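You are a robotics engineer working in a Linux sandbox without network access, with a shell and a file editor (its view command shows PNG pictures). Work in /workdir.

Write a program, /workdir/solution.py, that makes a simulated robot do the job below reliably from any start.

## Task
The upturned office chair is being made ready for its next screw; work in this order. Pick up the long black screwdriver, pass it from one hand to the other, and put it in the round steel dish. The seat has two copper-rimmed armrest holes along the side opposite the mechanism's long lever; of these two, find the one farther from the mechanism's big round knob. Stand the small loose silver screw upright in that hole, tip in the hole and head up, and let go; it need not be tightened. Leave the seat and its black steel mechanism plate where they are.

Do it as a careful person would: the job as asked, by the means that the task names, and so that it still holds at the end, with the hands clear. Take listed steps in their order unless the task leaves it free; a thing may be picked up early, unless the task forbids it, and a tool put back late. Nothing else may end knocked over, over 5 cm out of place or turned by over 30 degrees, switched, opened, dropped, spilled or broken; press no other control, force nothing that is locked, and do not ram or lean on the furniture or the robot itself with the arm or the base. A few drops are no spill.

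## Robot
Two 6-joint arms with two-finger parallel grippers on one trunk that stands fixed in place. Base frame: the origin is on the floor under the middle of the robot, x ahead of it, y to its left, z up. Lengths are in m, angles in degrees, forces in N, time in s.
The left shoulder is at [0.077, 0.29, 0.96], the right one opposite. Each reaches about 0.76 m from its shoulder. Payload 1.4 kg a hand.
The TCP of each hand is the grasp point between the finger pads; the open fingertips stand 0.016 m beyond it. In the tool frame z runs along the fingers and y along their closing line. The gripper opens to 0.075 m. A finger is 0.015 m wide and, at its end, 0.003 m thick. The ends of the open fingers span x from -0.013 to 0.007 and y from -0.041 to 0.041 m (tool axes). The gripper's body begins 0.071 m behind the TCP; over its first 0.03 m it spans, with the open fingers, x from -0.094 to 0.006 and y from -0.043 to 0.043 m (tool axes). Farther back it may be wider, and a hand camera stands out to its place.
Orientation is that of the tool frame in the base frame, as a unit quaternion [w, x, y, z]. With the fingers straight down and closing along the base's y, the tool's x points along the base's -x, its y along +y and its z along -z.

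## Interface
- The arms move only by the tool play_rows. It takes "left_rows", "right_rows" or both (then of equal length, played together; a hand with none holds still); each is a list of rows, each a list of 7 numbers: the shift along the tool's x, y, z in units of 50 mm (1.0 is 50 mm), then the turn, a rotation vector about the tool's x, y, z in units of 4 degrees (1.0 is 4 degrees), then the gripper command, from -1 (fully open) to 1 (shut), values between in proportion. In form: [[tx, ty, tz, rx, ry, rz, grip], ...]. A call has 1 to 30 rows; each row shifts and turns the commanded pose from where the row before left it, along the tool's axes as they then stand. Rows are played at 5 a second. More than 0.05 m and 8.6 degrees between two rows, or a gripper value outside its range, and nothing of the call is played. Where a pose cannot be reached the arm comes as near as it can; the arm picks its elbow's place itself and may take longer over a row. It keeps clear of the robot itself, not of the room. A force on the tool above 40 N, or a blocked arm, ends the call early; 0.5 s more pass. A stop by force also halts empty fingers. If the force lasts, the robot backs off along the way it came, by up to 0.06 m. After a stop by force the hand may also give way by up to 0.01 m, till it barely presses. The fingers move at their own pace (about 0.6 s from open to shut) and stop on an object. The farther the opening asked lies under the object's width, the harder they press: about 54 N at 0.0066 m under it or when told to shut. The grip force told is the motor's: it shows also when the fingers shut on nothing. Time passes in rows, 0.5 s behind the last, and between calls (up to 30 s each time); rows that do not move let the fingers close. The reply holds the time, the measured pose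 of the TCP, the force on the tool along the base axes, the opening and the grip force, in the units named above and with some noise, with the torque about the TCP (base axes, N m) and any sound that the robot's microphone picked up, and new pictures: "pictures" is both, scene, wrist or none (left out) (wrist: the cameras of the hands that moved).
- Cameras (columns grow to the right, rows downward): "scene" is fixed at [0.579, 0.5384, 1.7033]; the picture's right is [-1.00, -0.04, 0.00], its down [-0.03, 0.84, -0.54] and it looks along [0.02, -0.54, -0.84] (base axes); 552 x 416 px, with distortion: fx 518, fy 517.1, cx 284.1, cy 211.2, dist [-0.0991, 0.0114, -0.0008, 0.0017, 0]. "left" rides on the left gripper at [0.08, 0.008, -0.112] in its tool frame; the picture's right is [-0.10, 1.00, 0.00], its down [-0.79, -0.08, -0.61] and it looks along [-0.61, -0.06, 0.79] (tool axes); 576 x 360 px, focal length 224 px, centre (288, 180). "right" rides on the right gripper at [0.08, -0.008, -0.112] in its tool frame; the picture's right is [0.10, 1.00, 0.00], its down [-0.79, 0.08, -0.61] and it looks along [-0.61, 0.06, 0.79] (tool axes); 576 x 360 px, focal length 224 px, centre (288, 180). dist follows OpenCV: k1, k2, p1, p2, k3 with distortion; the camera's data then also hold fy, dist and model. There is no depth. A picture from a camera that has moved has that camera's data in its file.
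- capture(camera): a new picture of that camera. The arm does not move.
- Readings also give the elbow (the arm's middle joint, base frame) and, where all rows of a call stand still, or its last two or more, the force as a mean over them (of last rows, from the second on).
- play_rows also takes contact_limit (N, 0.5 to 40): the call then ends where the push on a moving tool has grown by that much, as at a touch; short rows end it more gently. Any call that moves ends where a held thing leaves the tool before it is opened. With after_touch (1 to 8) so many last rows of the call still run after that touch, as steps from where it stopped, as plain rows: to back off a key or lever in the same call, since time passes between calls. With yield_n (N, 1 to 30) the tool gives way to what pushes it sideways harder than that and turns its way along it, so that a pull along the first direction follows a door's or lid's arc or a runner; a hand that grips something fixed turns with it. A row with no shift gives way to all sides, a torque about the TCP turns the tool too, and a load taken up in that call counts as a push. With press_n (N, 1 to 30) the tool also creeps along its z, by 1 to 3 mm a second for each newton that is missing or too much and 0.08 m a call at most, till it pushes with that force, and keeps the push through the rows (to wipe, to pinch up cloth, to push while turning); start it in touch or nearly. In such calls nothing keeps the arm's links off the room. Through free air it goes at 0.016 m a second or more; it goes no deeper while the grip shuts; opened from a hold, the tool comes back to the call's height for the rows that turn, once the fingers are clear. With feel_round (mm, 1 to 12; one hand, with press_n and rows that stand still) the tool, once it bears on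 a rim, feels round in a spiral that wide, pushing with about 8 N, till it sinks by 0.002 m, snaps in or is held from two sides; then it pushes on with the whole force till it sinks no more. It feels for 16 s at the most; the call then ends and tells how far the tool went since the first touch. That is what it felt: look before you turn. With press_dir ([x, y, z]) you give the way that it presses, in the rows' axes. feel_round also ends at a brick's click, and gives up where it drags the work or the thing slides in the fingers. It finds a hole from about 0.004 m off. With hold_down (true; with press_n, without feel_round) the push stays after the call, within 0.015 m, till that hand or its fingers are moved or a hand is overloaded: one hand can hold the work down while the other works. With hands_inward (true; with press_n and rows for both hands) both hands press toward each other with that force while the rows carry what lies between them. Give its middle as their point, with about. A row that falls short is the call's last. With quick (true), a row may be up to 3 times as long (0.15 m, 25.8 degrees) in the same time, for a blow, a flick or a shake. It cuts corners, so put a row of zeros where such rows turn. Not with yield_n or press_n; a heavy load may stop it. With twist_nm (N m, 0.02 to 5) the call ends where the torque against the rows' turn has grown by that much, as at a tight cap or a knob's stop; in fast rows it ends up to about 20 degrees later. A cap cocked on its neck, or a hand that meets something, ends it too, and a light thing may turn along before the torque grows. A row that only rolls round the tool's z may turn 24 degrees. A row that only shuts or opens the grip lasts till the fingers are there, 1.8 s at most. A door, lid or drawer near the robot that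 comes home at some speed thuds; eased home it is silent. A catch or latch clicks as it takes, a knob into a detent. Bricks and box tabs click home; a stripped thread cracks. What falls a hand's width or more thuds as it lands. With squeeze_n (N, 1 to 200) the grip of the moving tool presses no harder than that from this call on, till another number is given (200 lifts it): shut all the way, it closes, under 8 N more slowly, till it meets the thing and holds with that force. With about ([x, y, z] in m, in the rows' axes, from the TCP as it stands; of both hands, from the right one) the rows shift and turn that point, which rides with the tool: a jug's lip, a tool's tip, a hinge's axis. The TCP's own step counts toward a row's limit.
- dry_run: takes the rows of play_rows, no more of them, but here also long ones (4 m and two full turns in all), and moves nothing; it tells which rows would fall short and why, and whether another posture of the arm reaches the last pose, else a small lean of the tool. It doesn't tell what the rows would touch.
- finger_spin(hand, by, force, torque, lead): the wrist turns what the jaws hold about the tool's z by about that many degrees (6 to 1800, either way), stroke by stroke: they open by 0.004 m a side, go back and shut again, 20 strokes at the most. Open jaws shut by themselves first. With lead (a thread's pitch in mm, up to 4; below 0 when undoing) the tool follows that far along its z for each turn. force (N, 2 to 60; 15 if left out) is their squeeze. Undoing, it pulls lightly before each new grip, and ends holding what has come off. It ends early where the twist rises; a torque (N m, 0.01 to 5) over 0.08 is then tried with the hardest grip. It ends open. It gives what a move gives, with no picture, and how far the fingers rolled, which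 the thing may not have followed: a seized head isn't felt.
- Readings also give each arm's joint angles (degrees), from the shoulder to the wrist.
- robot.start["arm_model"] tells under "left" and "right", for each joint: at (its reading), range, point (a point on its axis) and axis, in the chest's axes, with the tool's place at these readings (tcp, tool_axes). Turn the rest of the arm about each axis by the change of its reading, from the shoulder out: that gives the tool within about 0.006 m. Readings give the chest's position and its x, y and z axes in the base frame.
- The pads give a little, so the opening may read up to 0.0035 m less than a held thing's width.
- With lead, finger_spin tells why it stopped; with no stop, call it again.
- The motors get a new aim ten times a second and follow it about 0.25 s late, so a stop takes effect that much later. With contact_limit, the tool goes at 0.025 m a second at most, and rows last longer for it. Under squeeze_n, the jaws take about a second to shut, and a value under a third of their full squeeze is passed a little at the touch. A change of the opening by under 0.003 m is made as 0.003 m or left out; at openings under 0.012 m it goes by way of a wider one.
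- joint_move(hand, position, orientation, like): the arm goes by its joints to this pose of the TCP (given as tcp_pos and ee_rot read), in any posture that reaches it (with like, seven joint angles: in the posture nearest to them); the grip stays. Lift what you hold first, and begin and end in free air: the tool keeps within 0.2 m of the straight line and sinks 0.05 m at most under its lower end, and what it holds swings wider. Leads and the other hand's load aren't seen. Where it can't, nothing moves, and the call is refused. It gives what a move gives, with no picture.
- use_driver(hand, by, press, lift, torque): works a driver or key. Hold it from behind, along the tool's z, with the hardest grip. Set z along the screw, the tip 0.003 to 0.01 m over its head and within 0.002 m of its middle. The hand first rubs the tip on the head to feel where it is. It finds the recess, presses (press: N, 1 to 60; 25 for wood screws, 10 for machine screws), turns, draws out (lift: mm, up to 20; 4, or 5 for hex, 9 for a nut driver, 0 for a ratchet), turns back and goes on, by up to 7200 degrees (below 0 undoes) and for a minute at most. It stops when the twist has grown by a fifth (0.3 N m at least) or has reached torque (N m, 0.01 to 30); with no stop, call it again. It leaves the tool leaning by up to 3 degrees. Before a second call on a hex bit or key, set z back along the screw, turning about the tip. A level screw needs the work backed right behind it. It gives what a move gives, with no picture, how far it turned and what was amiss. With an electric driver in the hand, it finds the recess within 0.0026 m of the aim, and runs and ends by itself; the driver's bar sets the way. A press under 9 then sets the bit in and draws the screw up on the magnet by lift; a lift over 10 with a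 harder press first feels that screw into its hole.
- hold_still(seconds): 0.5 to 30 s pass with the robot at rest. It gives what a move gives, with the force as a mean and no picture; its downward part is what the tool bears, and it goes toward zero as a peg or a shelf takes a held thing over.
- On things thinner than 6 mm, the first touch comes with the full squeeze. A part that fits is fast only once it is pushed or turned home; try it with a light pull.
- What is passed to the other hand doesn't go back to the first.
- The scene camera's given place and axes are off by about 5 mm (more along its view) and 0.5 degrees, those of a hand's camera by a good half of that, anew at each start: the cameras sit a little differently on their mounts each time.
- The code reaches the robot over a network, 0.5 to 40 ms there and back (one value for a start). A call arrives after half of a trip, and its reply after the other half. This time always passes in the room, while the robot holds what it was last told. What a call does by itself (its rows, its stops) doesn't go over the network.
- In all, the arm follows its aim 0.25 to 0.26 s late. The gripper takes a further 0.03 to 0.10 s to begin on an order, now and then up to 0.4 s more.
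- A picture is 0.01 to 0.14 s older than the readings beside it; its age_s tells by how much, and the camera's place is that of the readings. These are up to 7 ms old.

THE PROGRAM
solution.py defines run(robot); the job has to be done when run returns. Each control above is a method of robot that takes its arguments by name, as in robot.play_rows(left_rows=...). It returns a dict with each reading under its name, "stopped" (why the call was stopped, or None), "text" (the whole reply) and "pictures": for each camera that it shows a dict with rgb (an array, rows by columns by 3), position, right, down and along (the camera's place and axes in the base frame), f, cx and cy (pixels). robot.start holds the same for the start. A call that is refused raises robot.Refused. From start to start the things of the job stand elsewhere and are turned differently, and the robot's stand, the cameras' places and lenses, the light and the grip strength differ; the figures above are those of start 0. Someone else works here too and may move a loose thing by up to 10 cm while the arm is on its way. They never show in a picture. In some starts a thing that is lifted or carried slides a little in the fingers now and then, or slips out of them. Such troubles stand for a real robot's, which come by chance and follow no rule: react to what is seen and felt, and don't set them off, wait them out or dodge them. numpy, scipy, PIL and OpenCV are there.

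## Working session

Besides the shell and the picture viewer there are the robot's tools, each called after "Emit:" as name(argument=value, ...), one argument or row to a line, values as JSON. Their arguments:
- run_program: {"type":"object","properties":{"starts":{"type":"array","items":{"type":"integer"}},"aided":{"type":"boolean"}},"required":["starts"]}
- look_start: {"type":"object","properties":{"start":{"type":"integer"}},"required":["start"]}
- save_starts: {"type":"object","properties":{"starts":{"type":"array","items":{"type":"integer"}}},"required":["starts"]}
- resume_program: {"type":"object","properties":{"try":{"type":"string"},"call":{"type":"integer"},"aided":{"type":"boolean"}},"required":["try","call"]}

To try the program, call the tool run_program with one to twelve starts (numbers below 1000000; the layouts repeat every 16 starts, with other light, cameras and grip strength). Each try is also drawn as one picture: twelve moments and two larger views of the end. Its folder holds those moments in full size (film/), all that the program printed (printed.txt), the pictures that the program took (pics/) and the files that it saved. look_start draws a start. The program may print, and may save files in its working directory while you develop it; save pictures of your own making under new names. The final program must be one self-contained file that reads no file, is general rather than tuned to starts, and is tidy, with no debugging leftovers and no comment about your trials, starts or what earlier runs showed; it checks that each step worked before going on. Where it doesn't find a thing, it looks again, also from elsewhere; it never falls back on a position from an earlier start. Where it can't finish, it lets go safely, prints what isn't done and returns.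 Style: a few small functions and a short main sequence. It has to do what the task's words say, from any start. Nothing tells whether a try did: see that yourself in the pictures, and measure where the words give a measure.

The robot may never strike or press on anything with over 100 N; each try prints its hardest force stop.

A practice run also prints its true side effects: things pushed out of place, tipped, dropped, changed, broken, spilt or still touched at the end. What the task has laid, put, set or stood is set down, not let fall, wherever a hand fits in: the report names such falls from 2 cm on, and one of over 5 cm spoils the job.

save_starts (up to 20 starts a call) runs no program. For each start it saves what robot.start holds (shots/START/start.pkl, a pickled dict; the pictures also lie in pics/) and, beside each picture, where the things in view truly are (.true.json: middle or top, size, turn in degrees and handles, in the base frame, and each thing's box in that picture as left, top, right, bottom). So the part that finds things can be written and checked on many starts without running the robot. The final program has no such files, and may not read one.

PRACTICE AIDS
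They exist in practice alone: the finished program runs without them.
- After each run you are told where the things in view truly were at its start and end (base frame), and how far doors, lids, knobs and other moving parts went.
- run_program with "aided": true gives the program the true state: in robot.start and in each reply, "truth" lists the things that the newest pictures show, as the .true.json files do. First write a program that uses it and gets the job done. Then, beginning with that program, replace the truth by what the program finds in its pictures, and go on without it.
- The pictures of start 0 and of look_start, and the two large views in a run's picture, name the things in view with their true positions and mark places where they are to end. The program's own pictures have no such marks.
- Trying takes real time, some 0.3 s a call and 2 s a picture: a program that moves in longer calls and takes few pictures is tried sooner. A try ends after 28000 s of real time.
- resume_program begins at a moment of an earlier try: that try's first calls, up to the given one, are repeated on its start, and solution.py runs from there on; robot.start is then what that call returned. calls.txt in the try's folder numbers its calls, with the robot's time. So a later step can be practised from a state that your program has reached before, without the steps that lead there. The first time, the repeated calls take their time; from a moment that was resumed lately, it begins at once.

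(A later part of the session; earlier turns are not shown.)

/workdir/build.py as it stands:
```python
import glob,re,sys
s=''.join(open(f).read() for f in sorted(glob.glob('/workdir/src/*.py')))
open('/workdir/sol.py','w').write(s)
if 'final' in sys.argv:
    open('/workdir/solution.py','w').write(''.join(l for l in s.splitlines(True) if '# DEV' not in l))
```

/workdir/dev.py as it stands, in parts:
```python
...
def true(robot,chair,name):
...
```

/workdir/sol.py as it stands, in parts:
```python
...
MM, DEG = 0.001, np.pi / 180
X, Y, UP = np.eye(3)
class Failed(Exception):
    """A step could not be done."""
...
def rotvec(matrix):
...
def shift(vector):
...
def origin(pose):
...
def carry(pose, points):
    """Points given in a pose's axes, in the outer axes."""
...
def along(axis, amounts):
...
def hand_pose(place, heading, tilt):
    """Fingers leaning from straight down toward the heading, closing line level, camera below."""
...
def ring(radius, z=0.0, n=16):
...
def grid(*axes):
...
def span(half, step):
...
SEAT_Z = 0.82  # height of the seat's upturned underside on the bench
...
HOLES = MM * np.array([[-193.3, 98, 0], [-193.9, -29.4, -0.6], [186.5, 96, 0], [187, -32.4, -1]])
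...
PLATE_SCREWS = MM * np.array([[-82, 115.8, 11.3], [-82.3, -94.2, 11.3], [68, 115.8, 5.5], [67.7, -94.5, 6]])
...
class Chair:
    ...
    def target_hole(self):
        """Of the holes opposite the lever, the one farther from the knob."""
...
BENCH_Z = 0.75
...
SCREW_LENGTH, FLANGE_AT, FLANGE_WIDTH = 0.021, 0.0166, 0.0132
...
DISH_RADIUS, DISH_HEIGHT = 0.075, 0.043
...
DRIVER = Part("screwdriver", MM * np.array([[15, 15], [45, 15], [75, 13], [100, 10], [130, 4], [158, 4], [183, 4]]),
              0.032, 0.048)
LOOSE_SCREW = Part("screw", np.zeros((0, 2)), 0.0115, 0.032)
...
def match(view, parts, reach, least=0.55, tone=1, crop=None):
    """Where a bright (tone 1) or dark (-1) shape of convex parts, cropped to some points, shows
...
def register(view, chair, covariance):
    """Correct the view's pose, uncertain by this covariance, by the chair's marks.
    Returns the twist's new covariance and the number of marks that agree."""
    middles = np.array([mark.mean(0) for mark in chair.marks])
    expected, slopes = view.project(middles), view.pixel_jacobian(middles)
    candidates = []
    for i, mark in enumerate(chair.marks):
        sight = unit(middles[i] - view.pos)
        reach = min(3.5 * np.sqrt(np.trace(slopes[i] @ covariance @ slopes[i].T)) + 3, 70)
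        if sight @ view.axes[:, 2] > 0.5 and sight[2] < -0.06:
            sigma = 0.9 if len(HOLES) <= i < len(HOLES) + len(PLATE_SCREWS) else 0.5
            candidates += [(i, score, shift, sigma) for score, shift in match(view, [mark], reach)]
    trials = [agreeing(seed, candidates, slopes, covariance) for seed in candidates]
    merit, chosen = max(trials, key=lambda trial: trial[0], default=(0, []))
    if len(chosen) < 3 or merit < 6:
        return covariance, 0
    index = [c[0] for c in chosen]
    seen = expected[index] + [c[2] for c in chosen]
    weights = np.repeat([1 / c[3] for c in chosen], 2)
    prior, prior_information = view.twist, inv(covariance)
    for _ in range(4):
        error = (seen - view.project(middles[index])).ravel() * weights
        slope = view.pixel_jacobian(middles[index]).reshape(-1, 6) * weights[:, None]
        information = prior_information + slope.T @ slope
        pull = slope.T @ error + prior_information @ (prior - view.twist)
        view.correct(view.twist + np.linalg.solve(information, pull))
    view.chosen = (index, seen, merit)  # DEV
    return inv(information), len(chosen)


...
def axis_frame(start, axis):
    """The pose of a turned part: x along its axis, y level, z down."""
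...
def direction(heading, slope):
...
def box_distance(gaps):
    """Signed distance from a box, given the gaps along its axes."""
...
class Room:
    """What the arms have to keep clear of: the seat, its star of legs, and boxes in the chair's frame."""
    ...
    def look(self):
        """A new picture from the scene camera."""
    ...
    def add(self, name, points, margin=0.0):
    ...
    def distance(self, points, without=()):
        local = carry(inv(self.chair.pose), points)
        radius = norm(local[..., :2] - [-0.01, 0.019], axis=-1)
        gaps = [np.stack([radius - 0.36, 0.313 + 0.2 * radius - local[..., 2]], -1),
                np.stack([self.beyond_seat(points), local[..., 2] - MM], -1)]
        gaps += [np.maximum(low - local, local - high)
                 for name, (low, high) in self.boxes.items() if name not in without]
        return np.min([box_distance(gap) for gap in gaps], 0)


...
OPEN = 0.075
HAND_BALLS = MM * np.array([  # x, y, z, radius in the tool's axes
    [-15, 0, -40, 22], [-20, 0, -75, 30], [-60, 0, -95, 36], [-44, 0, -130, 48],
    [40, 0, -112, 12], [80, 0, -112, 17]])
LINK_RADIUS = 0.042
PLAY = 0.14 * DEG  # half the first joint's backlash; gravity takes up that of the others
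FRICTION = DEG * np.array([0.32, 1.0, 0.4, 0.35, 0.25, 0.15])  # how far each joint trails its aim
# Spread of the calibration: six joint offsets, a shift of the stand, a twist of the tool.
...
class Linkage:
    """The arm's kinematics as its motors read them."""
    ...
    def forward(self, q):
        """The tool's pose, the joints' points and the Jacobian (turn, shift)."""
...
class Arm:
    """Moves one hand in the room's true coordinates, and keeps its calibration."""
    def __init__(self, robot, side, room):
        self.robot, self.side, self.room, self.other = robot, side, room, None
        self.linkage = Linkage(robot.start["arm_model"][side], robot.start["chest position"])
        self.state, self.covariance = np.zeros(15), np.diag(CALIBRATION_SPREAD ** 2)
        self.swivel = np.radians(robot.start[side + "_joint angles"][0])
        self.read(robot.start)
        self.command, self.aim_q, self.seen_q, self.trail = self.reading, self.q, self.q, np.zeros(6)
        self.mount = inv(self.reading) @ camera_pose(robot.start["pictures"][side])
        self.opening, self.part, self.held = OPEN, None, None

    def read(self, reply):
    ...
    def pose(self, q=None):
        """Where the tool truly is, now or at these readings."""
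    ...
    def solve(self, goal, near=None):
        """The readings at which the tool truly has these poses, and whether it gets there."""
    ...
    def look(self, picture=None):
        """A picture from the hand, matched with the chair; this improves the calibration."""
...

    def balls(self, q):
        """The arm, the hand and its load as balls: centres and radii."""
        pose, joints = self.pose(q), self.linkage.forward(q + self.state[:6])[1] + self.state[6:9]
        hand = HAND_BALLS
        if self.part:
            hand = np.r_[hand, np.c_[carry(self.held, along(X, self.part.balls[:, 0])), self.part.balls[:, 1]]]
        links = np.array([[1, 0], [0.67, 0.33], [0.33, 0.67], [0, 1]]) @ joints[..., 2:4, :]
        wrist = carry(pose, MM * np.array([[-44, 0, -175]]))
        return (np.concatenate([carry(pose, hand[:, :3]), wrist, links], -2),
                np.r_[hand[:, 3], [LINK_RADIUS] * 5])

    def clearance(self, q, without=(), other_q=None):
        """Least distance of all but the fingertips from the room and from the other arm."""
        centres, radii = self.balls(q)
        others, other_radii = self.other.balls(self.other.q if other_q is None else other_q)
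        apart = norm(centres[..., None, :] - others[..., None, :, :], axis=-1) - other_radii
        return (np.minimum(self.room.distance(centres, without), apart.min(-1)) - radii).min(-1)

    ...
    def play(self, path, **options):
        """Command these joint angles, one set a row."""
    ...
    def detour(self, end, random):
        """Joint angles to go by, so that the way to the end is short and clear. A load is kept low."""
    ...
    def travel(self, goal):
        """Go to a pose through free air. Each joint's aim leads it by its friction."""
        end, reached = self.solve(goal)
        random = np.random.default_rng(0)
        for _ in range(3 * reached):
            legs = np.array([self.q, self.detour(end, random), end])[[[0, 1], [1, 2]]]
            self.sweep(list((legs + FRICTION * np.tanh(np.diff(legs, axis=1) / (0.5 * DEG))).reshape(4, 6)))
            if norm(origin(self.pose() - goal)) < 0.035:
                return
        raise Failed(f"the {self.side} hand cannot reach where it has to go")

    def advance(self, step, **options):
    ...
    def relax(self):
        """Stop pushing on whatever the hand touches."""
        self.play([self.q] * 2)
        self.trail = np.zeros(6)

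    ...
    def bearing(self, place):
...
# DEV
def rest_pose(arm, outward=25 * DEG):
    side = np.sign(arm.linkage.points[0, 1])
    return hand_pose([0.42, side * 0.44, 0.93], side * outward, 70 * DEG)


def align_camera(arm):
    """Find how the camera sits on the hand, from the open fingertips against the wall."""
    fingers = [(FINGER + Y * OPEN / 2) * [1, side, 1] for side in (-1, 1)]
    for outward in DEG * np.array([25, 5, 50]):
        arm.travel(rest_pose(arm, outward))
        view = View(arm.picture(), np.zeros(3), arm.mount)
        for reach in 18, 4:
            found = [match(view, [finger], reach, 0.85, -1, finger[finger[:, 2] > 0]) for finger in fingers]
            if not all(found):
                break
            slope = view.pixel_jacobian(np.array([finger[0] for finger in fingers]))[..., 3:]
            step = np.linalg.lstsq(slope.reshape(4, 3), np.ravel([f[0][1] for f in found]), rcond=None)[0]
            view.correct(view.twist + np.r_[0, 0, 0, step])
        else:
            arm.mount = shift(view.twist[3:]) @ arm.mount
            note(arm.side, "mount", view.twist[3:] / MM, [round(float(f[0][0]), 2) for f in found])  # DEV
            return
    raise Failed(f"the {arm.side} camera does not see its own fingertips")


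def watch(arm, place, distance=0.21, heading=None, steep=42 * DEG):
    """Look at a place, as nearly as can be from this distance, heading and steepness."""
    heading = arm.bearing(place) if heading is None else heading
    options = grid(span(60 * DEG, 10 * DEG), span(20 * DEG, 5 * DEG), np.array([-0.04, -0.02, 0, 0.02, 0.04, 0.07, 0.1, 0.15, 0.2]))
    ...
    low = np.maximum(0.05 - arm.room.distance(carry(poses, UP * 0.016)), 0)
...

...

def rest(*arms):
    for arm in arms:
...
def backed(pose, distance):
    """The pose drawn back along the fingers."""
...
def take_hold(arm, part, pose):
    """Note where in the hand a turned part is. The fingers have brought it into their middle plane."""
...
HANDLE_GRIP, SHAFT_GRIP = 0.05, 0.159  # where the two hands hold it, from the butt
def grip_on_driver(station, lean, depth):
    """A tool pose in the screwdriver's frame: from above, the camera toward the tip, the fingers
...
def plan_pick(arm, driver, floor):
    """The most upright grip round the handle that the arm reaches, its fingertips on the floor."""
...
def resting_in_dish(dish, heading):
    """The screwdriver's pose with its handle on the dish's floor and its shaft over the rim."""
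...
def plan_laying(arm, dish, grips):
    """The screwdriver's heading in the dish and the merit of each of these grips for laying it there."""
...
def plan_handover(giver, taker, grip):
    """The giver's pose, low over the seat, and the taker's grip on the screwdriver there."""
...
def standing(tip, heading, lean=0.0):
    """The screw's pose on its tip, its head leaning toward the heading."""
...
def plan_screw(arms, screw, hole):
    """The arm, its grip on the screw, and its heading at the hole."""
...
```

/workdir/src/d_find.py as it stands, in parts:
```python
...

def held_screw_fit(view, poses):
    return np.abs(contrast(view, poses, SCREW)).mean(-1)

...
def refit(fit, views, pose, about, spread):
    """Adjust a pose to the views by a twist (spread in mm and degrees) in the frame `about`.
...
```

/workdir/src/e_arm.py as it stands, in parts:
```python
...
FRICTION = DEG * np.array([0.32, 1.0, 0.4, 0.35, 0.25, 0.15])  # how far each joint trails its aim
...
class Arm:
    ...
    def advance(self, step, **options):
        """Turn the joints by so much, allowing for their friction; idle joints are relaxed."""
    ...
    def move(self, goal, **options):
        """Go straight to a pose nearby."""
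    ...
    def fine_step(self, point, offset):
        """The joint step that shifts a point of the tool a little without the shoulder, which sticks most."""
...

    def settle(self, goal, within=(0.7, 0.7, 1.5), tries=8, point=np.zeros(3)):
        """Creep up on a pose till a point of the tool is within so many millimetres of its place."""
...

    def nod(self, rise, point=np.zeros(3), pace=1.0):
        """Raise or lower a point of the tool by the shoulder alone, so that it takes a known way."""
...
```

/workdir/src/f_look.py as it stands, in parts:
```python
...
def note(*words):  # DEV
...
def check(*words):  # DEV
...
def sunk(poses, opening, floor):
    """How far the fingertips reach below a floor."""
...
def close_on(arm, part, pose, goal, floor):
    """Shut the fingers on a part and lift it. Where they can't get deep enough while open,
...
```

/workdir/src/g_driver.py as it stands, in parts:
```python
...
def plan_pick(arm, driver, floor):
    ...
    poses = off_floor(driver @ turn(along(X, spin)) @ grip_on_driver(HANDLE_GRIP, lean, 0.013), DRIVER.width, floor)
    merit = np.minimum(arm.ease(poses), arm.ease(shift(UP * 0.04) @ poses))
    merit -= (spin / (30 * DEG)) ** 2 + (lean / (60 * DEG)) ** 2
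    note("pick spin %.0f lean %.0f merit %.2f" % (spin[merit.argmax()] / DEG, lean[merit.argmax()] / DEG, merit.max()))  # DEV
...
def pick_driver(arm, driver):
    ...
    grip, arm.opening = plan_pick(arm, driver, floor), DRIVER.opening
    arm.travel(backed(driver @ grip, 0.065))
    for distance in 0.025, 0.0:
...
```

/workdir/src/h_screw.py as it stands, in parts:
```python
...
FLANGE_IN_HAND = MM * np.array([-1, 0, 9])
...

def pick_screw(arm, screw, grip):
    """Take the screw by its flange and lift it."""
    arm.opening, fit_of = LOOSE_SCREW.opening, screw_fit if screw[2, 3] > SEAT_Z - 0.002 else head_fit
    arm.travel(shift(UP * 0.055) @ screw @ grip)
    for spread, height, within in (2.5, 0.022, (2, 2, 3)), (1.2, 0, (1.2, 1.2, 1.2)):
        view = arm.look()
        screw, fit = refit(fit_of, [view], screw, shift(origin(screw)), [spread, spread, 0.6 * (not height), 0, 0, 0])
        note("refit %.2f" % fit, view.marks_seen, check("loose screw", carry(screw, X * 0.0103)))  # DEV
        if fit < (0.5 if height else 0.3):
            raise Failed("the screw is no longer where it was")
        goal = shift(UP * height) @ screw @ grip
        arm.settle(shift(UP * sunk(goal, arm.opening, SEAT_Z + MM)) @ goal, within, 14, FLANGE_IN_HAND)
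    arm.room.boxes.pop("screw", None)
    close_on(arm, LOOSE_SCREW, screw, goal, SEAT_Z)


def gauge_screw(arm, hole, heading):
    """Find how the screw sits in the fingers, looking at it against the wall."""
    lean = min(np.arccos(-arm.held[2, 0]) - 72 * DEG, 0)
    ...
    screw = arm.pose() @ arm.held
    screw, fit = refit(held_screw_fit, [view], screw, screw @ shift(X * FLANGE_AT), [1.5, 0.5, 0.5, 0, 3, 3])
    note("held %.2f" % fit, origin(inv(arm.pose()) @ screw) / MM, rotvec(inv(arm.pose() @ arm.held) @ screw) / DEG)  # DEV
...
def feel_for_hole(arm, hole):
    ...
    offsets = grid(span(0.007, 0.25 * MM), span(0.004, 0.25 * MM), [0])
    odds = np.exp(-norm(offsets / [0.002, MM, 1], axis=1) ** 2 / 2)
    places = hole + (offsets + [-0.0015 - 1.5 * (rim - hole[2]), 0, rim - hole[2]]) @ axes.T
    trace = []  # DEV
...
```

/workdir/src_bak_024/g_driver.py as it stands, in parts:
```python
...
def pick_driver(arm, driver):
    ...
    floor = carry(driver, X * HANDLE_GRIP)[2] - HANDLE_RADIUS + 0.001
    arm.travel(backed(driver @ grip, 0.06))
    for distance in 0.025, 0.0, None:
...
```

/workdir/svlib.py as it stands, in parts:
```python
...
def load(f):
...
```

View /workdir/viz/m.png

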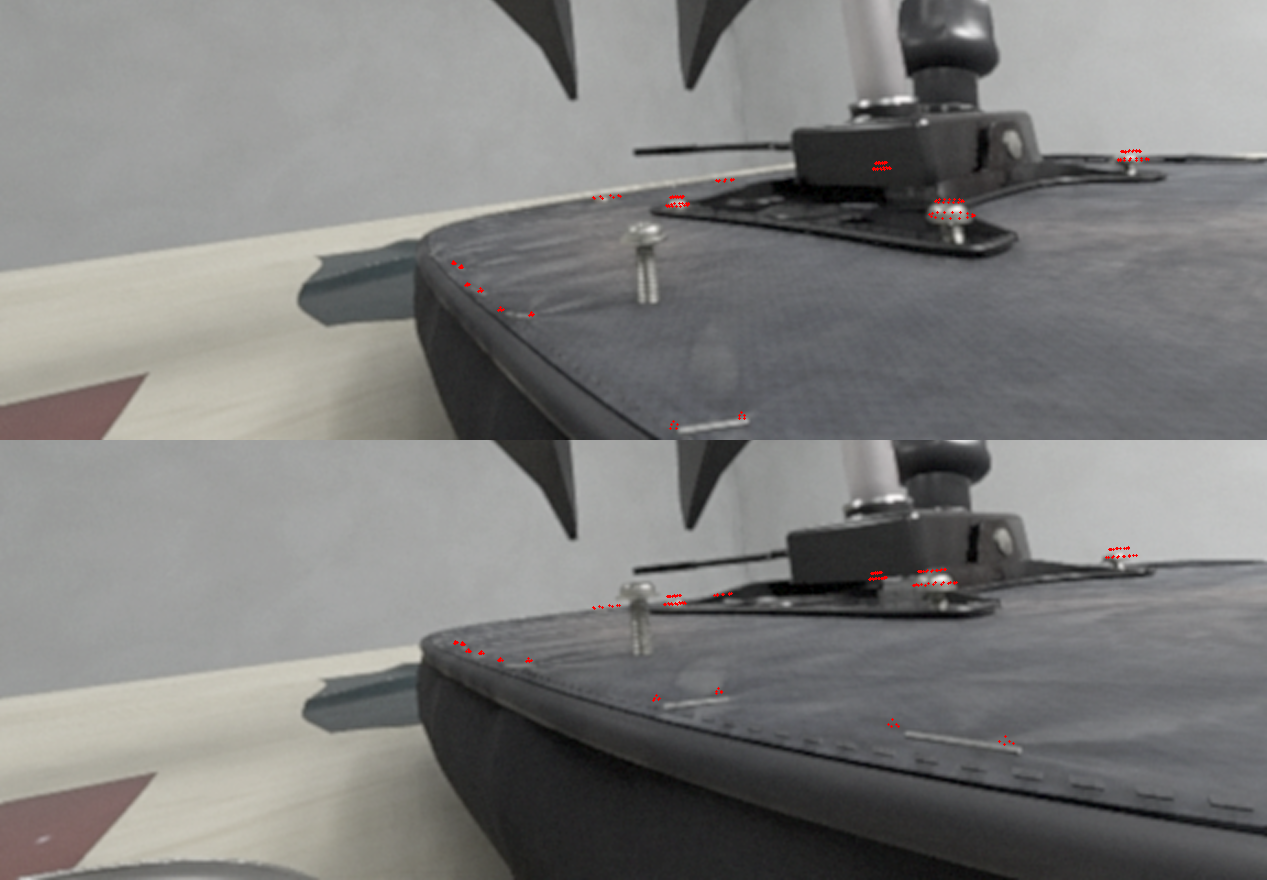

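```bash
cd /workdir && cat > ed.py <<'EOF'
def sub(f,a,b):
    f='/workdir/src/'+f; s=open(f).read(); assert s.count(a)==1,(f,a,s.count(a)); open(f,'w').write(s.replace(a,b))
def between(f,a,b,new):
    f='/workdir/src/'+f; s=open(f).read(); i=s.index(a); j=s.index(b,i) if b else len(s); open(f,'w').write(s[:i]+new+s[j:])
EOF
python3 - <<'EOF'
import sys; sys.path.insert(0,'/workdir')
from ed import *
between('e_arm.py','HAND_BALLS =','PLAY =','''HAND_BALLS = MM * np.array([  # x, y, z, radius in the tool's axes
    [-44, 0, -166, 42], [-44, 0, -130, 48], [-66, 18, -88, 32], [-66, -18, -88, 32], [-20, 18, -80, 30],
    [-20, -18, -80, 30], [40, 0, -112, 12], [80, 0, -112, 17]])
FINGER_BALL = MM * np.array([-10, 4, -35, 20])
FOREARM = np.array([[0, 0], [0.06, 0.23], [0.37, 0.15], [0.69, 0.08], [1, 0]])  # along and above its joints' line
''')
between('e_arm.py','    def balls(self, q):','    def clearance(','''    def balls(self, q):
        """The hand, its load, the forearm and the wrist's motor as balls: centres and radii."""
        finger = FINGER_BALL + [0, self.width / 2, 0, 0]
        hand = np.r_[HAND_BALLS, [finger, finger * [1, -1, 1, 1]]]
        if self.part:
            hand = np.r_[hand, np.c_[carry(self.held, along(X, self.part.balls[:, 0])), self.part.balls[:, 1]]]
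        _, joints, jacobian = self.linkage.forward(q + self.state[:6])
        elbow, wrist, yaw = np.moveaxis(joints + self.state[6:9], -2, 0)[2:5, ..., None, :]
        forearm = elbow + FOREARM @ np.concatenate(
            [wrist - elbow, np.cross(wrist - elbow, jacobian[..., None, :3, 2])], -2)
        centres = carry(self.pose(q), hand[:, :3])
        motor = 1.75 * yaw - 0.75 * centres[..., :1, :]
        return np.concatenate([centres, forearm, motor], -2), np.r_[hand[:, 3], [0.04] * 6]

''')
sub('e_arm.py','radius - 0.36,','radius - 0.37,')
sub('e_arm.py','''        self.play([self.q] * 2)
        self.trail = np.zeros(6)''','''        self.sweep([self.q])
        self.trail = np.zeros(6)''')
sub('e_arm.py','''                return
        raise Failed(f"the {self.side} hand cannot reach''','''                return
            self.relax()
        raise Failed(f"the {self.side} hand cannot reach''')
sub('c_view.py','''        if sight @ view.axes[:, 2] > 0.5 and sight[2] < -0.06:
            sigma = 0.9 if len(HOLES) <= i < len(HOLES) + len(PLATE_SCREWS) else 0.5
            candidates += [(i, score, shift, sigma) for score, shift in match(view, [mark], reach)]''','''        flat = np.ptp(mark[:, 2]) < MM
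        if sight @ view.axes[:, 2] > 0.5 and sight[2] < -0.06 * flat:
            candidates += [(i, score, shift, 0.5 if flat else 0.9) for score, shift in match(view, [mark], reach)]''')
sub('c_view.py','if len(chosen) < 3 or merit < 6:','if len(chosen) < 2 or merit < 6:')
between('f_look.py','def watch(','def rest(*arms)','''def watch(arm, place, heading, distance=0.25, steep=42 * DEG):
    """Look at a place, as nearly as can be from this heading, distance and steepness."""
    options = grid(span(60 * DEG, 10 * DEG), span(20 * DEG, 5 * DEG), 0.08 + span(0.12, 0.02))
    sight = along([-0.26, 0, 0.966], distance + options[:, 2]) + origin(arm.mount)
    poses = hand_pose(place, heading + options[:, 0], 75 * DEG - steep + options[:, 1]) @ shift(-sight)
    low = np.maximum(0.05 - arm.room.distance(carry(poses, UP * 0.016)), 0)
    tight = np.maximum(0.13 - norm(origin(poses - arm.other.pose()), axis=-1), 0)
    cost = (np.c_[options, low + tight] ** 2 / np.array([50 * DEG, 20 * DEG, 0.08, 0.015]) ** 2).sum(1)
    ease = arm.ease(poses)
    if ease.max() > -50:
        arm.travel(poses[np.argmin(cost - 4 * ease)])
    return arm.look()


def survey(arms, place):
    """Views of a place from both hands and from the scene camera."""
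    return [watch(arm, place, arm.bearing(place) - arm.outward * 15 * DEG) for arm in arms] + [arms[0].room.look()]


''')
between('f_look.py','def rest_pose(','def align_camera','''def rest_pose(arm, outward=25 * DEG):
    return hand_pose([0.42, arm.outward * 0.44, 0.93], arm.outward * outward, 70 * DEG)


''')
sub('e_arm.py','''        self.linkage = Linkage(''','''        self.outward = 1 if side == "left" else -1
        self.linkage = Linkage(''')
EOF
python3 build.py; ls shots | tr '\n' ' '; cat > plans.py <<'EOF'
# plans.py a b: plans with ideal arms on the saved layouts; clearance of goals and paths
import sys,pickle,json,numpy as np,sol
from sol import *
np.set_printoptions(precision=0,suppress=True,linewidth=220)
sol.note=lambda *w: None
class F: pass
out=[]
def sweep(self,corners,pace=1,**o):
    C=np.array(corners); P=np.concatenate([np.linspace(self.q,C[1],15),np.linspace(C[1],C[-1],15)])
    c,r=self.balls(P); local=carry(inv(self.room.chair.pose),c); rad=norm(local[...,:2]-[-.01,.019],axis=-1)
    star=(box_distance(np.stack([rad-.37,.313+.2*rad-local[...,2]],-1))-r).min(-1)
    cl=self.clearance(P); o,orr=self.other.balls(self.other.q); ap=((norm(c[...,None,:]-o,axis=-1)-orr).min(-1)-r).min(-1)
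    L=norm(np.diff(P,axis=0),axis=1).sum()/max(norm(P[-1]-P[0]),1e-3)
    self.q=self.aim_q=self.goal_q
    if cl.min()<0.018 or L>1.5: out.append('%s:%s star %.0f/%.0f arm %.0f all %.0f/%.0f x%.1f'%(self.side[0],tag,star.min()/MM,star[-1]/MM,ap.min()/MM,cl.min()/MM,cl[-1]/MM,L))
sol.Arm.sweep=sweep
tr=sol.Arm.travel
def travel(self,goal):
    self.goal_q,ok=self.solve(goal); self.width=self.opening if not self.part else self.width
    if not ok: out.append(tag+' UNREACHABLE'); return
    tr(self,goal)
sol.Arm.travel=travel; sol.Arm.look=lambda s:None; sol.Room.look=lambda s:None
for s in map(int,sys.argv[1:]):
    f=F(); f.start=pickle.load(open(f'shots/{s}/start.pkl','rb')); room=Room(f); out=[]
    import glob
    T={t['name']:np.array(t['centre']) for g in glob.glob(f'shots/{s}/pics/*scene.true.json') for t in (lambda j: j if isinstance(j,list) else j['things'])(json.load(open(g)))}
    off=origin(room.chair.pose)-T['chair seat']; off[2]=0
    L,R=arms=Arm(f,'left',room),Arm(f,'right',room); L.other,R.other=R,L
    tag='rest'; rest(R,L)
    dish=axis_frame((T['screw dish']+off)*[1,1,0]+UP*BENCH_Z,UP); room.add('dish',origin(dish)+np.r_[ring(.07),ring(.07,DISH_HEIGHT)])
    screw=axis_frame((T['loose screw']+off)*[1,1,0]+UP*SEAT_Z,UP); room.add('screw',carry(screw,[[0,0,0],X*SCREW_LENGTH]),FLANGE_WIDTH/2)
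    driver=axis_frame(T['black screwdriver']+off,direction(np.array(96*DEG),np.array(-5.3*DEG)))@shift(-0.093*X)
    tag='survey'; survey(arms,carry(room.chair.pose,[-0.14,0.12,0])); tag='rest2'; rest(L,R)
    grip=plan_pick(R,driver,SEAT_Z); R.opening=DRIVER.opening; tag='pick'; R.travel(backed(driver@grip,0.065)); tag='pick2'; R.travel(driver@grip)
    info='spin %.0f elbow %.0f'%(np.arccos(-R.pose()[2,2])/DEG,R.q[2]/DEG)
    R.width=0.033; take_hold(R,DRIVER,driver); R.q=R.solve(shift(UP*.04)@R.pose())[0]
    leans=np.arange(45,72,2)*DEG; grips=grip_on_driver(SHAFT_GRIP,leans,0.017)
    merit=plan_laying(L,dish,grips)[1]-((leans-52*DEG)/(30*DEG))**2
    giving,grip=plan_handover(R,L,grips[merit.argmax()]); tag='give'; R.travel(giving); driver=R.pose()@R.held; L.opening=.04
    tag='take'; L.travel(shift(UP*.035)@backed(driver@grip,.04)); L.q=L.solve(driver@grip)[0]; info+=' take %.0f'%(L.clearance(L.q)/MM); L.width=.005; take_hold(L,DRIVER,driver); R.part=None
    R.opening=R.width=.063; R.q=R.solve(shift(UP*.02)@backed(R.pose(),.04))[0]; tag='rest3'; rest(R)
    h=plan_laying(L,dish,inv(L.held)[None])[0]; tag='dish'; L.travel(shift(UP*.1)@resting_in_dish(dish,h)@inv(L.held)); L.part=None; L.opening=.025; tag='rest4'; rest(L)
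    tag='survey2'; survey(arms,carry(room.chair.pose,[-0.14,0.12,0])); tag='rest5'; rest(L,R)
    hole=room.chair.target_hole(); A,grip,h=plan_screw(arms,screw,hole); A.opening=.032; tag='screw'; A.travel(shift(UP*.055)@screw@grip); room.boxes.pop('screw')
    A.q=A.solve(screw@grip)[0]; info+=' | %s tilt %.0f elbow %.0f'%(A.side,np.arccos(-A.pose()[2,2])/DEG,A.q[2]/DEG); A.width=.0115; take_hold(A,LOOSE_SCREW,screw); A.q=A.solve(shift(UP*.04)@A.pose())[0]
    tag='hole'; A.travel(standing(hole+UP*.05,h)@inv(A.held)); info+=' hole elbow %.0f'%(A.q[2]/DEG); A.part=None; tag='survey3'; survey(arms,hole); tag='rest6'; rest(L,R)
    print(s,T['chair seat'][:2]*1000,info,'\n    ',' ; '.join(out),flush=True)
EOF
(python3 plans.py 0 1 2 3 4 5 6 7 > /tmp/a & python3 plans.py 8 25 10 11 28 13 14 15 > /tmp/b; wait); cat /tmp/a /tmp/b
```

```text
0 1 10 11 13 14 15 17 18 19 2 20 21 22 23 24 25 26 27 28 29 3 30 31 4 5 6 7 8 0 [ 793. -180.] spin 32 elbow 60 take 12 | left tilt 56 elbow 58 hole elbow 63 
     r:rest2 star 16/172 arm 479 all 16/72 x1.0 ; r:pick2 star 22/57 arm 444 all 8/8 x1.2 ; r:rest3 star 11/172 arm 50 all 11/72 x1.0 ; r:rest5 star 16/172 arm 492 all 16/72 x1.0
1 [ 793. -230.] spin 27 elbow 56 take 12 | right tilt 48 elbow 101 hole elbow 91 
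     r:pick star 16/16 arm 493 all 16/16 x1.0 ; r:pick2 star 12/49 arm 497 all 12/12 x1.2
2 [ 793. -280.] spin 32 elbow 57 take 12 | right tilt 50 elbow 58 hole elbow 96 
     r:pick2 star 15/49 arm 523 all 11/11 x1.1 ; r:give star 30/68 arm 213 all 15/15 x1.1 ; r:survey3 star 18/18 arm 50 all 18/18 x1.0
3 [ 793. -280.] spin 29 elbow 61 take 12 | right tilt 52 elbow 37 hole elbow 98 
     r:pick2 star 15/49 arm 537 all 10/10 x1.2 ; r:survey3 star 16/16 arm 50 all 16/16 x1.0
4 [ 743. -130.] spin 20 elbow 60 take 12 | right tilt 48 elbow 96 hole elbow 95 
     l:rest star 1/291 arm 408 all 1/74 x1.1 ; l:survey star 9/9 arm 354 all 9/9 x1.0 ; r:pick star -2/-2 arm 458 all -2/-2 x1.0 ; r:pick2 star 1/39 arm 448 all 1/12 x1.2 ; r:give star 17/28 arm 317 all 17/28 x1.0 ; l:survey2 star 9/9 arm 366 all 9/9 x1.0 ; r:survey3 star 13/13 arm 57 all 13/13 x1.1
5 [ 843. -230.] spin 36 elbow 54 take 12 | left tilt 64 elbow 61 hole elbow 49 
     r:pick2 star 40/83 arm 485 all 8/8 x1.1
6 [ 743. -330.] spin 22 elbow 58 take 12 | right tilt 46 elbow 75 hole elbow 108 
     r:rest star -6/99 arm 89 all -6/69 x1.2 ; r:pick star 5/5 arm 512 all 5/5 x1.1 ; r:pick2 star 1/32 arm 604 all 1/11 x1.2 ; r:screw star 14/14 arm 330 all 14/14 x1.2 ; r:hole star 18/31 arm 381 all 18/31 x1.4
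7 [ 743. -280.] spin 20 elbow 60 take 12 | right tilt 48 elbow 65 hole elbow 109 
     r:rest2 star 17/101 arm 511 all 17/74 x1.0 ; r:pick star 1/1 arm 512 all 1/1 x1.1 ; r:pick2 star -2/26 arm 583 all -2/13 x1.0 ; r:give star 14/31 arm 473 all 14/31 x1.3 ; r:rest5 star 17/101 arm 511 all 17/74 x1.0
8 [ 743. -180.] spin 22 elbow 63 take 12 | left tilt 60 elbow 53 hole elbow 89 
     r:pick star 0/0 arm 487 all 0/0 x1.0 ; r:pick2 star 3/39 arm 478 all 3/11 x1.2 ; r:give star 16/33 arm 300 all 16/33 x1.0
25 [ 743. -180.] spin 20 elbow 58 take 12 | left tilt 48 elbow 73 hole elbow 65 
     r:pick star 5/5 arm 506 all 5/5 x1.1 ; r:pick2 star 2/39 arm 496 all 2/12 x1.2 ; l:survey3 star 15/15 arm 282 all 15/15 x1.0
10 [ 793. -230.] spin 29 elbow 61 take 12 | right tilt 48 elbow 100 hole elbow 91 
     r:pick2 star 15/48 arm 502 all 10/10 x1.2
11 [ 743. -230.] spin 20 elbow 58 take 12 | left tilt 62 elbow 52 hole elbow 78 
     r:survey star 14/14 arm 54 all 14/14 x1.0 ; r:rest2 star 15/118 arm 511 all 15/73 x1.0 ; r:pick star 4/4 arm 512 all 4/4 x1.1 ; r:pick2 star 0/34 arm 533 all 0/12 x1.2 ; r:give star 18/31 arm 364 all 18/31 x1.1 ; r:survey2 star 14/14 arm 62 all 14/14 x1.0 ; r:rest5 star 15/118 arm 511 all 15/73 x1.0
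28 [ 743. -280.] spin 20 elbow 60 take 12 | right tilt 50 elbow 58 hole elbow 112 
     r:rest2 star 17/102 arm 511 all 17/74 x1.0 ; r:pick star 1/1 arm 512 all 1/1 x1.1 ; r:pick2 star -3/26 arm 577 all -3/13 x1.0 ; r:give star 14/32 arm 422 all 14/32 x1.3 ; r:rest5 star 17/102 arm 511 all 17/74 x1.0
13 [ 843. -130.] spin 38 elbow 50 take 10 | right tilt 48 elbow 81 hole elbow 59 
     r:survey star 8/8 arm 63 all 8/8 x1.0 ; r:pick2 star 51/97 arm 437 all 6/6 x1.1 ; r:survey2 star 8/8 arm 75 all 8/8 x1.0 ; r:survey3 star 18/18 arm 49 all 18/18 x1.0
14 [ 743. -230.] spin 22 elbow 61 take 12 | right tilt 48 elbow 93 hole elbow 107 
     r:pick star 6/6 arm 512 all 6/6 x1.1 ; r:pick2 star 2/27 arm 556 all 2/10 x1.2 ; r:give star 16/32 arm 365 all 16/32 x1.1
15 [ 793. -330.] spin 35 elbow 59 take 12 | right tilt 52 elbow 42 hole elbow 100 
     r:rest star -10/136 arm 116 all -10/74 x1.2 ; r:pick2 star 19/51 arm 548 all 11/11 x1.1
```

```bash
cd /workdir && cat > t19.py <<'EOF'
import sys,pickle,numpy as np,sol
from sol import *
np.set_printoptions(precision=0,suppress=True,linewidth=220)
class F: pass
def star(a,P):
    c,r=a.balls(P); local=carry(inv(a.room.chair.pose),c); rad=norm(local[...,:2]-[-.01,.019],axis=-1)
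    d=box_distance(np.stack([rad-.37,.313+.2*rad-local[...,2]],-1))-r
    return d.min(-1)/MM
for s in 6,15,4,22,31,20:
    f=F(); f.start=pickle.load(open(f'shots/{s}/start.pkl','rb')); room=Room(f)
    L,R=arms=Arm(f,'left',room),Arm(f,'right',room); L.other,R.other=R,L
    for a in arms:
        end=a.solve(rest_pose(a))[0]; via=a.detour(end,np.random.default_rng(0)); P=np.concatenate([np.linspace(a.q,via,8),np.linspace(via,end,4)])
        if star(a,P).min()<25: print(s,a.side,a.q/DEG,via/DEG,star(a,P))
log=pickle.load(open('runs/028_start118/log.pkl','rb'))[0]
f=F(); f.start=log[0][2]; room=Room(f); a=Arm(f,'right',room)
for i in (0,13,20,21,22):
    if 'right_tcp_pos' in log[i][2]: a.swivel=np.radians(log[i][2]['right_joint angles'][0]); a.read(log[i][2]); print(i,a.q/DEG,star(a,a.q))
print(star(a,DEG*np.array([[20,-3,100,82,90,20],[18,-4,103,75,90,19],[14,-6,109,61,90,18],[8,-8,116,44,91,15],[-5,51,54,56,97,77],[-4,50,56,55,96,76],[-2,49,58,53,93,75],[1,48,62,49,89,72],[4,46,67,44,85,69]])))
EOF
python3 t19.py
```

```text
6 right [21. -1. 99. 82. 90. 21.] [ 29.   6. 111.  75. 106.   4.] [-6.  8. 23. 24. 27. 33. 41. 51. 51. 67. 83. 99.]
15 right [13.  9. 88. 83. 90. 13.] [ 23.  15. 101.  76. 106.  -3.] [-10.   5.  18.  20.  24.  32.  42.  54.  54.  83.  92. 135.]
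4 left [29. 12. 84. 84. 90. 29.] [ 24.  19. 108.  64.  97.  30.] [  1.  19.  39.  45.  54.  67.  83. 100. 100. 164. 215. 290.]
22 right [21. -2. 99. 82. 90. 21.] [ 29.   6. 112.  75. 106.   4.] [-6.  9. 22. 22. 26. 32. 41. 51. 51. 64. 81. 91.]
31 right [12.  9. 88. 83. 90. 13.] [ 22.  14. 102.  76. 107.  -3.] [-12.   4.  12.  13.  18.  26.  36.  48.  48.  78.  89. 127.]
20 right [-0. 27. 93. 60. 90. -0.] [-17.  -2. 145. -22.  94.   2.] [ 18.  38.  60.  84.  95. 100. 111. 127. 127. 134. 141. 148.]
0 [ 20.  -2. 100.  82.  90.  21.] -5.678459034485085
13 [-3. 44. 64. 55. 97. 80.] -15.13366359462171
20 [-5. 53. 61. 48. 97. 77.] 20.57645131526848
21 [-5. 53. 60. 48. 97. 77.] 20.74975240398229
22 [-5. 52. 55. 56. 96. 77.] 5.211826172459167
[ -9. -11.  -9.  -8.   1.  -0.  -2.  -0.  -0.]
```

```bash
cd /workdir && python3 - <<'EOF'
import sys; sys.path.insert(0,'/workdir')
from ed import *
sub('e_arm.py','radius - 0.37, 0.313 +','radius - 0.378, 0.305 +')
sub('f_look.py','cost - 4 * ease','cost - 8 * ease')
sub('g_driver.py','''    merit = np.minimum(arm.ease(poses), arm.ease(shift(UP * 0.04) @ poses))
    merit -= (spin / (30 * DEG)) ** 2''','''    merit = np.min([arm.ease(p) for p in (poses, backed(poses, 0.06), shift(UP * 0.04) @ poses)], 0)
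    merit -= (spin / (33 * DEG)) ** 2''')
sub('g_driver.py','arm.travel(backed(driver @ grip, 0.065))','arm.travel(backed(driver @ grip, 0.06))')
between('e_arm.py','    def settle(','    def nod(','''    def settle(self, goal, within, tries=8, point=np.zeros(3), rested=False):
        """Creep up on a pose till a point of the tool is within so many millimetres of its place.
        Rested, it has to stay there with the joints relaxed."""
        for _ in range(tries):
            miss = carry(goal, point) - carry(self.pose(), point)
            step = self.fine_step(point, miss)
            if norm(miss) > 0.012 or norm(rotvec(goal @ inv(self.pose(self.q + step)))) > 3 * DEG:
                self.move(goal)
            elif (np.abs(miss) > MM * np.array(within)).any():
                self.advance(0.8 * step)
            elif rested and (np.abs(self.trail) > FRICTION / 2).any():
                self.advance(np.zeros(6))
            else:
                return

''')
between('h_screw.py','def pick_screw(','def gauge_screw(','''def pick_screw(arm, screw, grip):
    """Take the screw by its flange and lift it."""
    arm.opening = LOOSE_SCREW.opening
    fit_of = screw_fit if screw[2, 3] > SEAT_Z - 0.002 else head_fit
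    arm.travel(shift(UP * 0.06) @ screw @ grip)
    for spread, height, within in (2.5, 0.025, 2.5), (1, 0, 1.2):
        view = arm.look()
        screw, fit = refit(fit_of, [view], screw, shift(origin(screw)), [spread, spread, 0.6 * (not height), 0, 0, 0])
        note("refit %.2f" % fit, view.marks_seen, check("loose screw", carry(screw, X * 0.0103)))  # DEV
        if fit < 0.38:
            raise Failed("the screw is no longer where it was")
        goal, fit_of = shift(UP * height) @ screw @ grip, shape_fit
        arm.settle(shift(UP * sunk(goal, arm.opening, SEAT_Z + MM)) @ goal, within, 16, FLANGE_IN_HAND, not height)
    arm.room.boxes.pop("screw", None)
    close_on(arm, LOOSE_SCREW, screw, goal, SEAT_Z)


''')
sub('h_screw.py','held_screw_fit','shape_fit')
sub('d_find.py','''def held_screw_fit(view, poses):
''','''def shape_fit(view, poses):
    """The screw's fit whether it is brighter or darker than what is behind it."""
''')
sub('h_screw.py','[-0.0015 - 1.5 * (rim - hole[2]), 0,','[-0.002 - 1.4 * (rim - hole[2]), -0.0002,')
sub('h_screw.py','odds = np.exp(-norm(offsets / [0.002, MM, 1], axis=1) ** 2 / 2)','odds = (1 + norm(offsets / [0.003, 0.0015, 1], axis=1) ** 2) ** -3')
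EOF
python3 build.py; sed -i 's/backed(driver@grip,0.065)/backed(driver@grip,0.06)/; s/cl.min()<0.018 or L>1.5/star.min()<0.015 or ap.min()<0.025 or L>1.5/' plans.py; (python3 plans.py 0 1 2 3 4 5 6 7 > /tmp/a & python3 plans.py 8 25 10 11 28 13 14 15 > /tmp/b; wait); cat /tmp/a /tmp/b | grep -v '^ *$'
```

```text
0 [ 793. -180.] spin 32 elbow 60 take 12 | left tilt 56 elbow 58 hole elbow 63 
     r:rest3 star 11/172 arm 50 all 3/72 x1.0
1 [ 793. -230.] spin 27 elbow 60 take 12 | right tilt 48 elbow 101 hole elbow 91 
2 [ 793. -280.] spin 35 elbow 57 take 12 | right tilt 50 elbow 58 hole elbow 96 
3 [ 793. -280.] spin 27 elbow 57 take 12 | right tilt 52 elbow 37 hole elbow 98 
4 [ 743. -130.] spin 30 elbow 58 take 12 | right tilt 48 elbow 96 hole elbow 95 
     l:rest star 1/291 arm 408 all -10/74 x1.1 ; r:rest3 star 14/142 arm 49 all 4/74 x1.1
5 [ 843. -230.] spin 36 elbow 54 take 12 | left tilt 64 elbow 61 hole elbow 49 
6 [ 743. -330.] spin 47 elbow 60 take 12 | right tilt 46 elbow 75 hole elbow 108 
     r:rest star -6/99 arm 89 all -16/69 x1.2 ; r:screw star 14/14 arm 330 all 5/5 x1.2
7 [ 743. -280.] spin 26 elbow 52 take 12 | right tilt 48 elbow 65 hole elbow 109 
8 [ 743. -180.] spin 26 elbow 54 take 12 | left tilt 60 elbow 53 hole elbow 89 
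25 [ 743. -180.] spin 26 elbow 54 take 12 | left tilt 48 elbow 73 hole elbow 65 
10 [ 793. -230.] spin 27 elbow 59 take 12 | right tilt 48 elbow 100 hole elbow 91 
11 [ 743. -230.] spin 26 elbow 53 take 12 | left tilt 62 elbow 52 hole elbow 78 
28 [ 743. -280.] spin 26 elbow 52 take 12 | right tilt 50 elbow 58 hole elbow 112 
13 [ 843. -130.] spin 38 elbow 50 take 10 | right tilt 48 elbow 81 hole elbow 59 
14 [ 743. -230.] spin 30 elbow 54 take 12 | right tilt 48 elbow 93 hole elbow 107 
15 [ 793. -330.] spin 35 elbow 59 take 12 | right tilt 52 elbow 42 hole elbow 100 
     r:rest star -10/136 arm 116 all -18/74 x1.2
```

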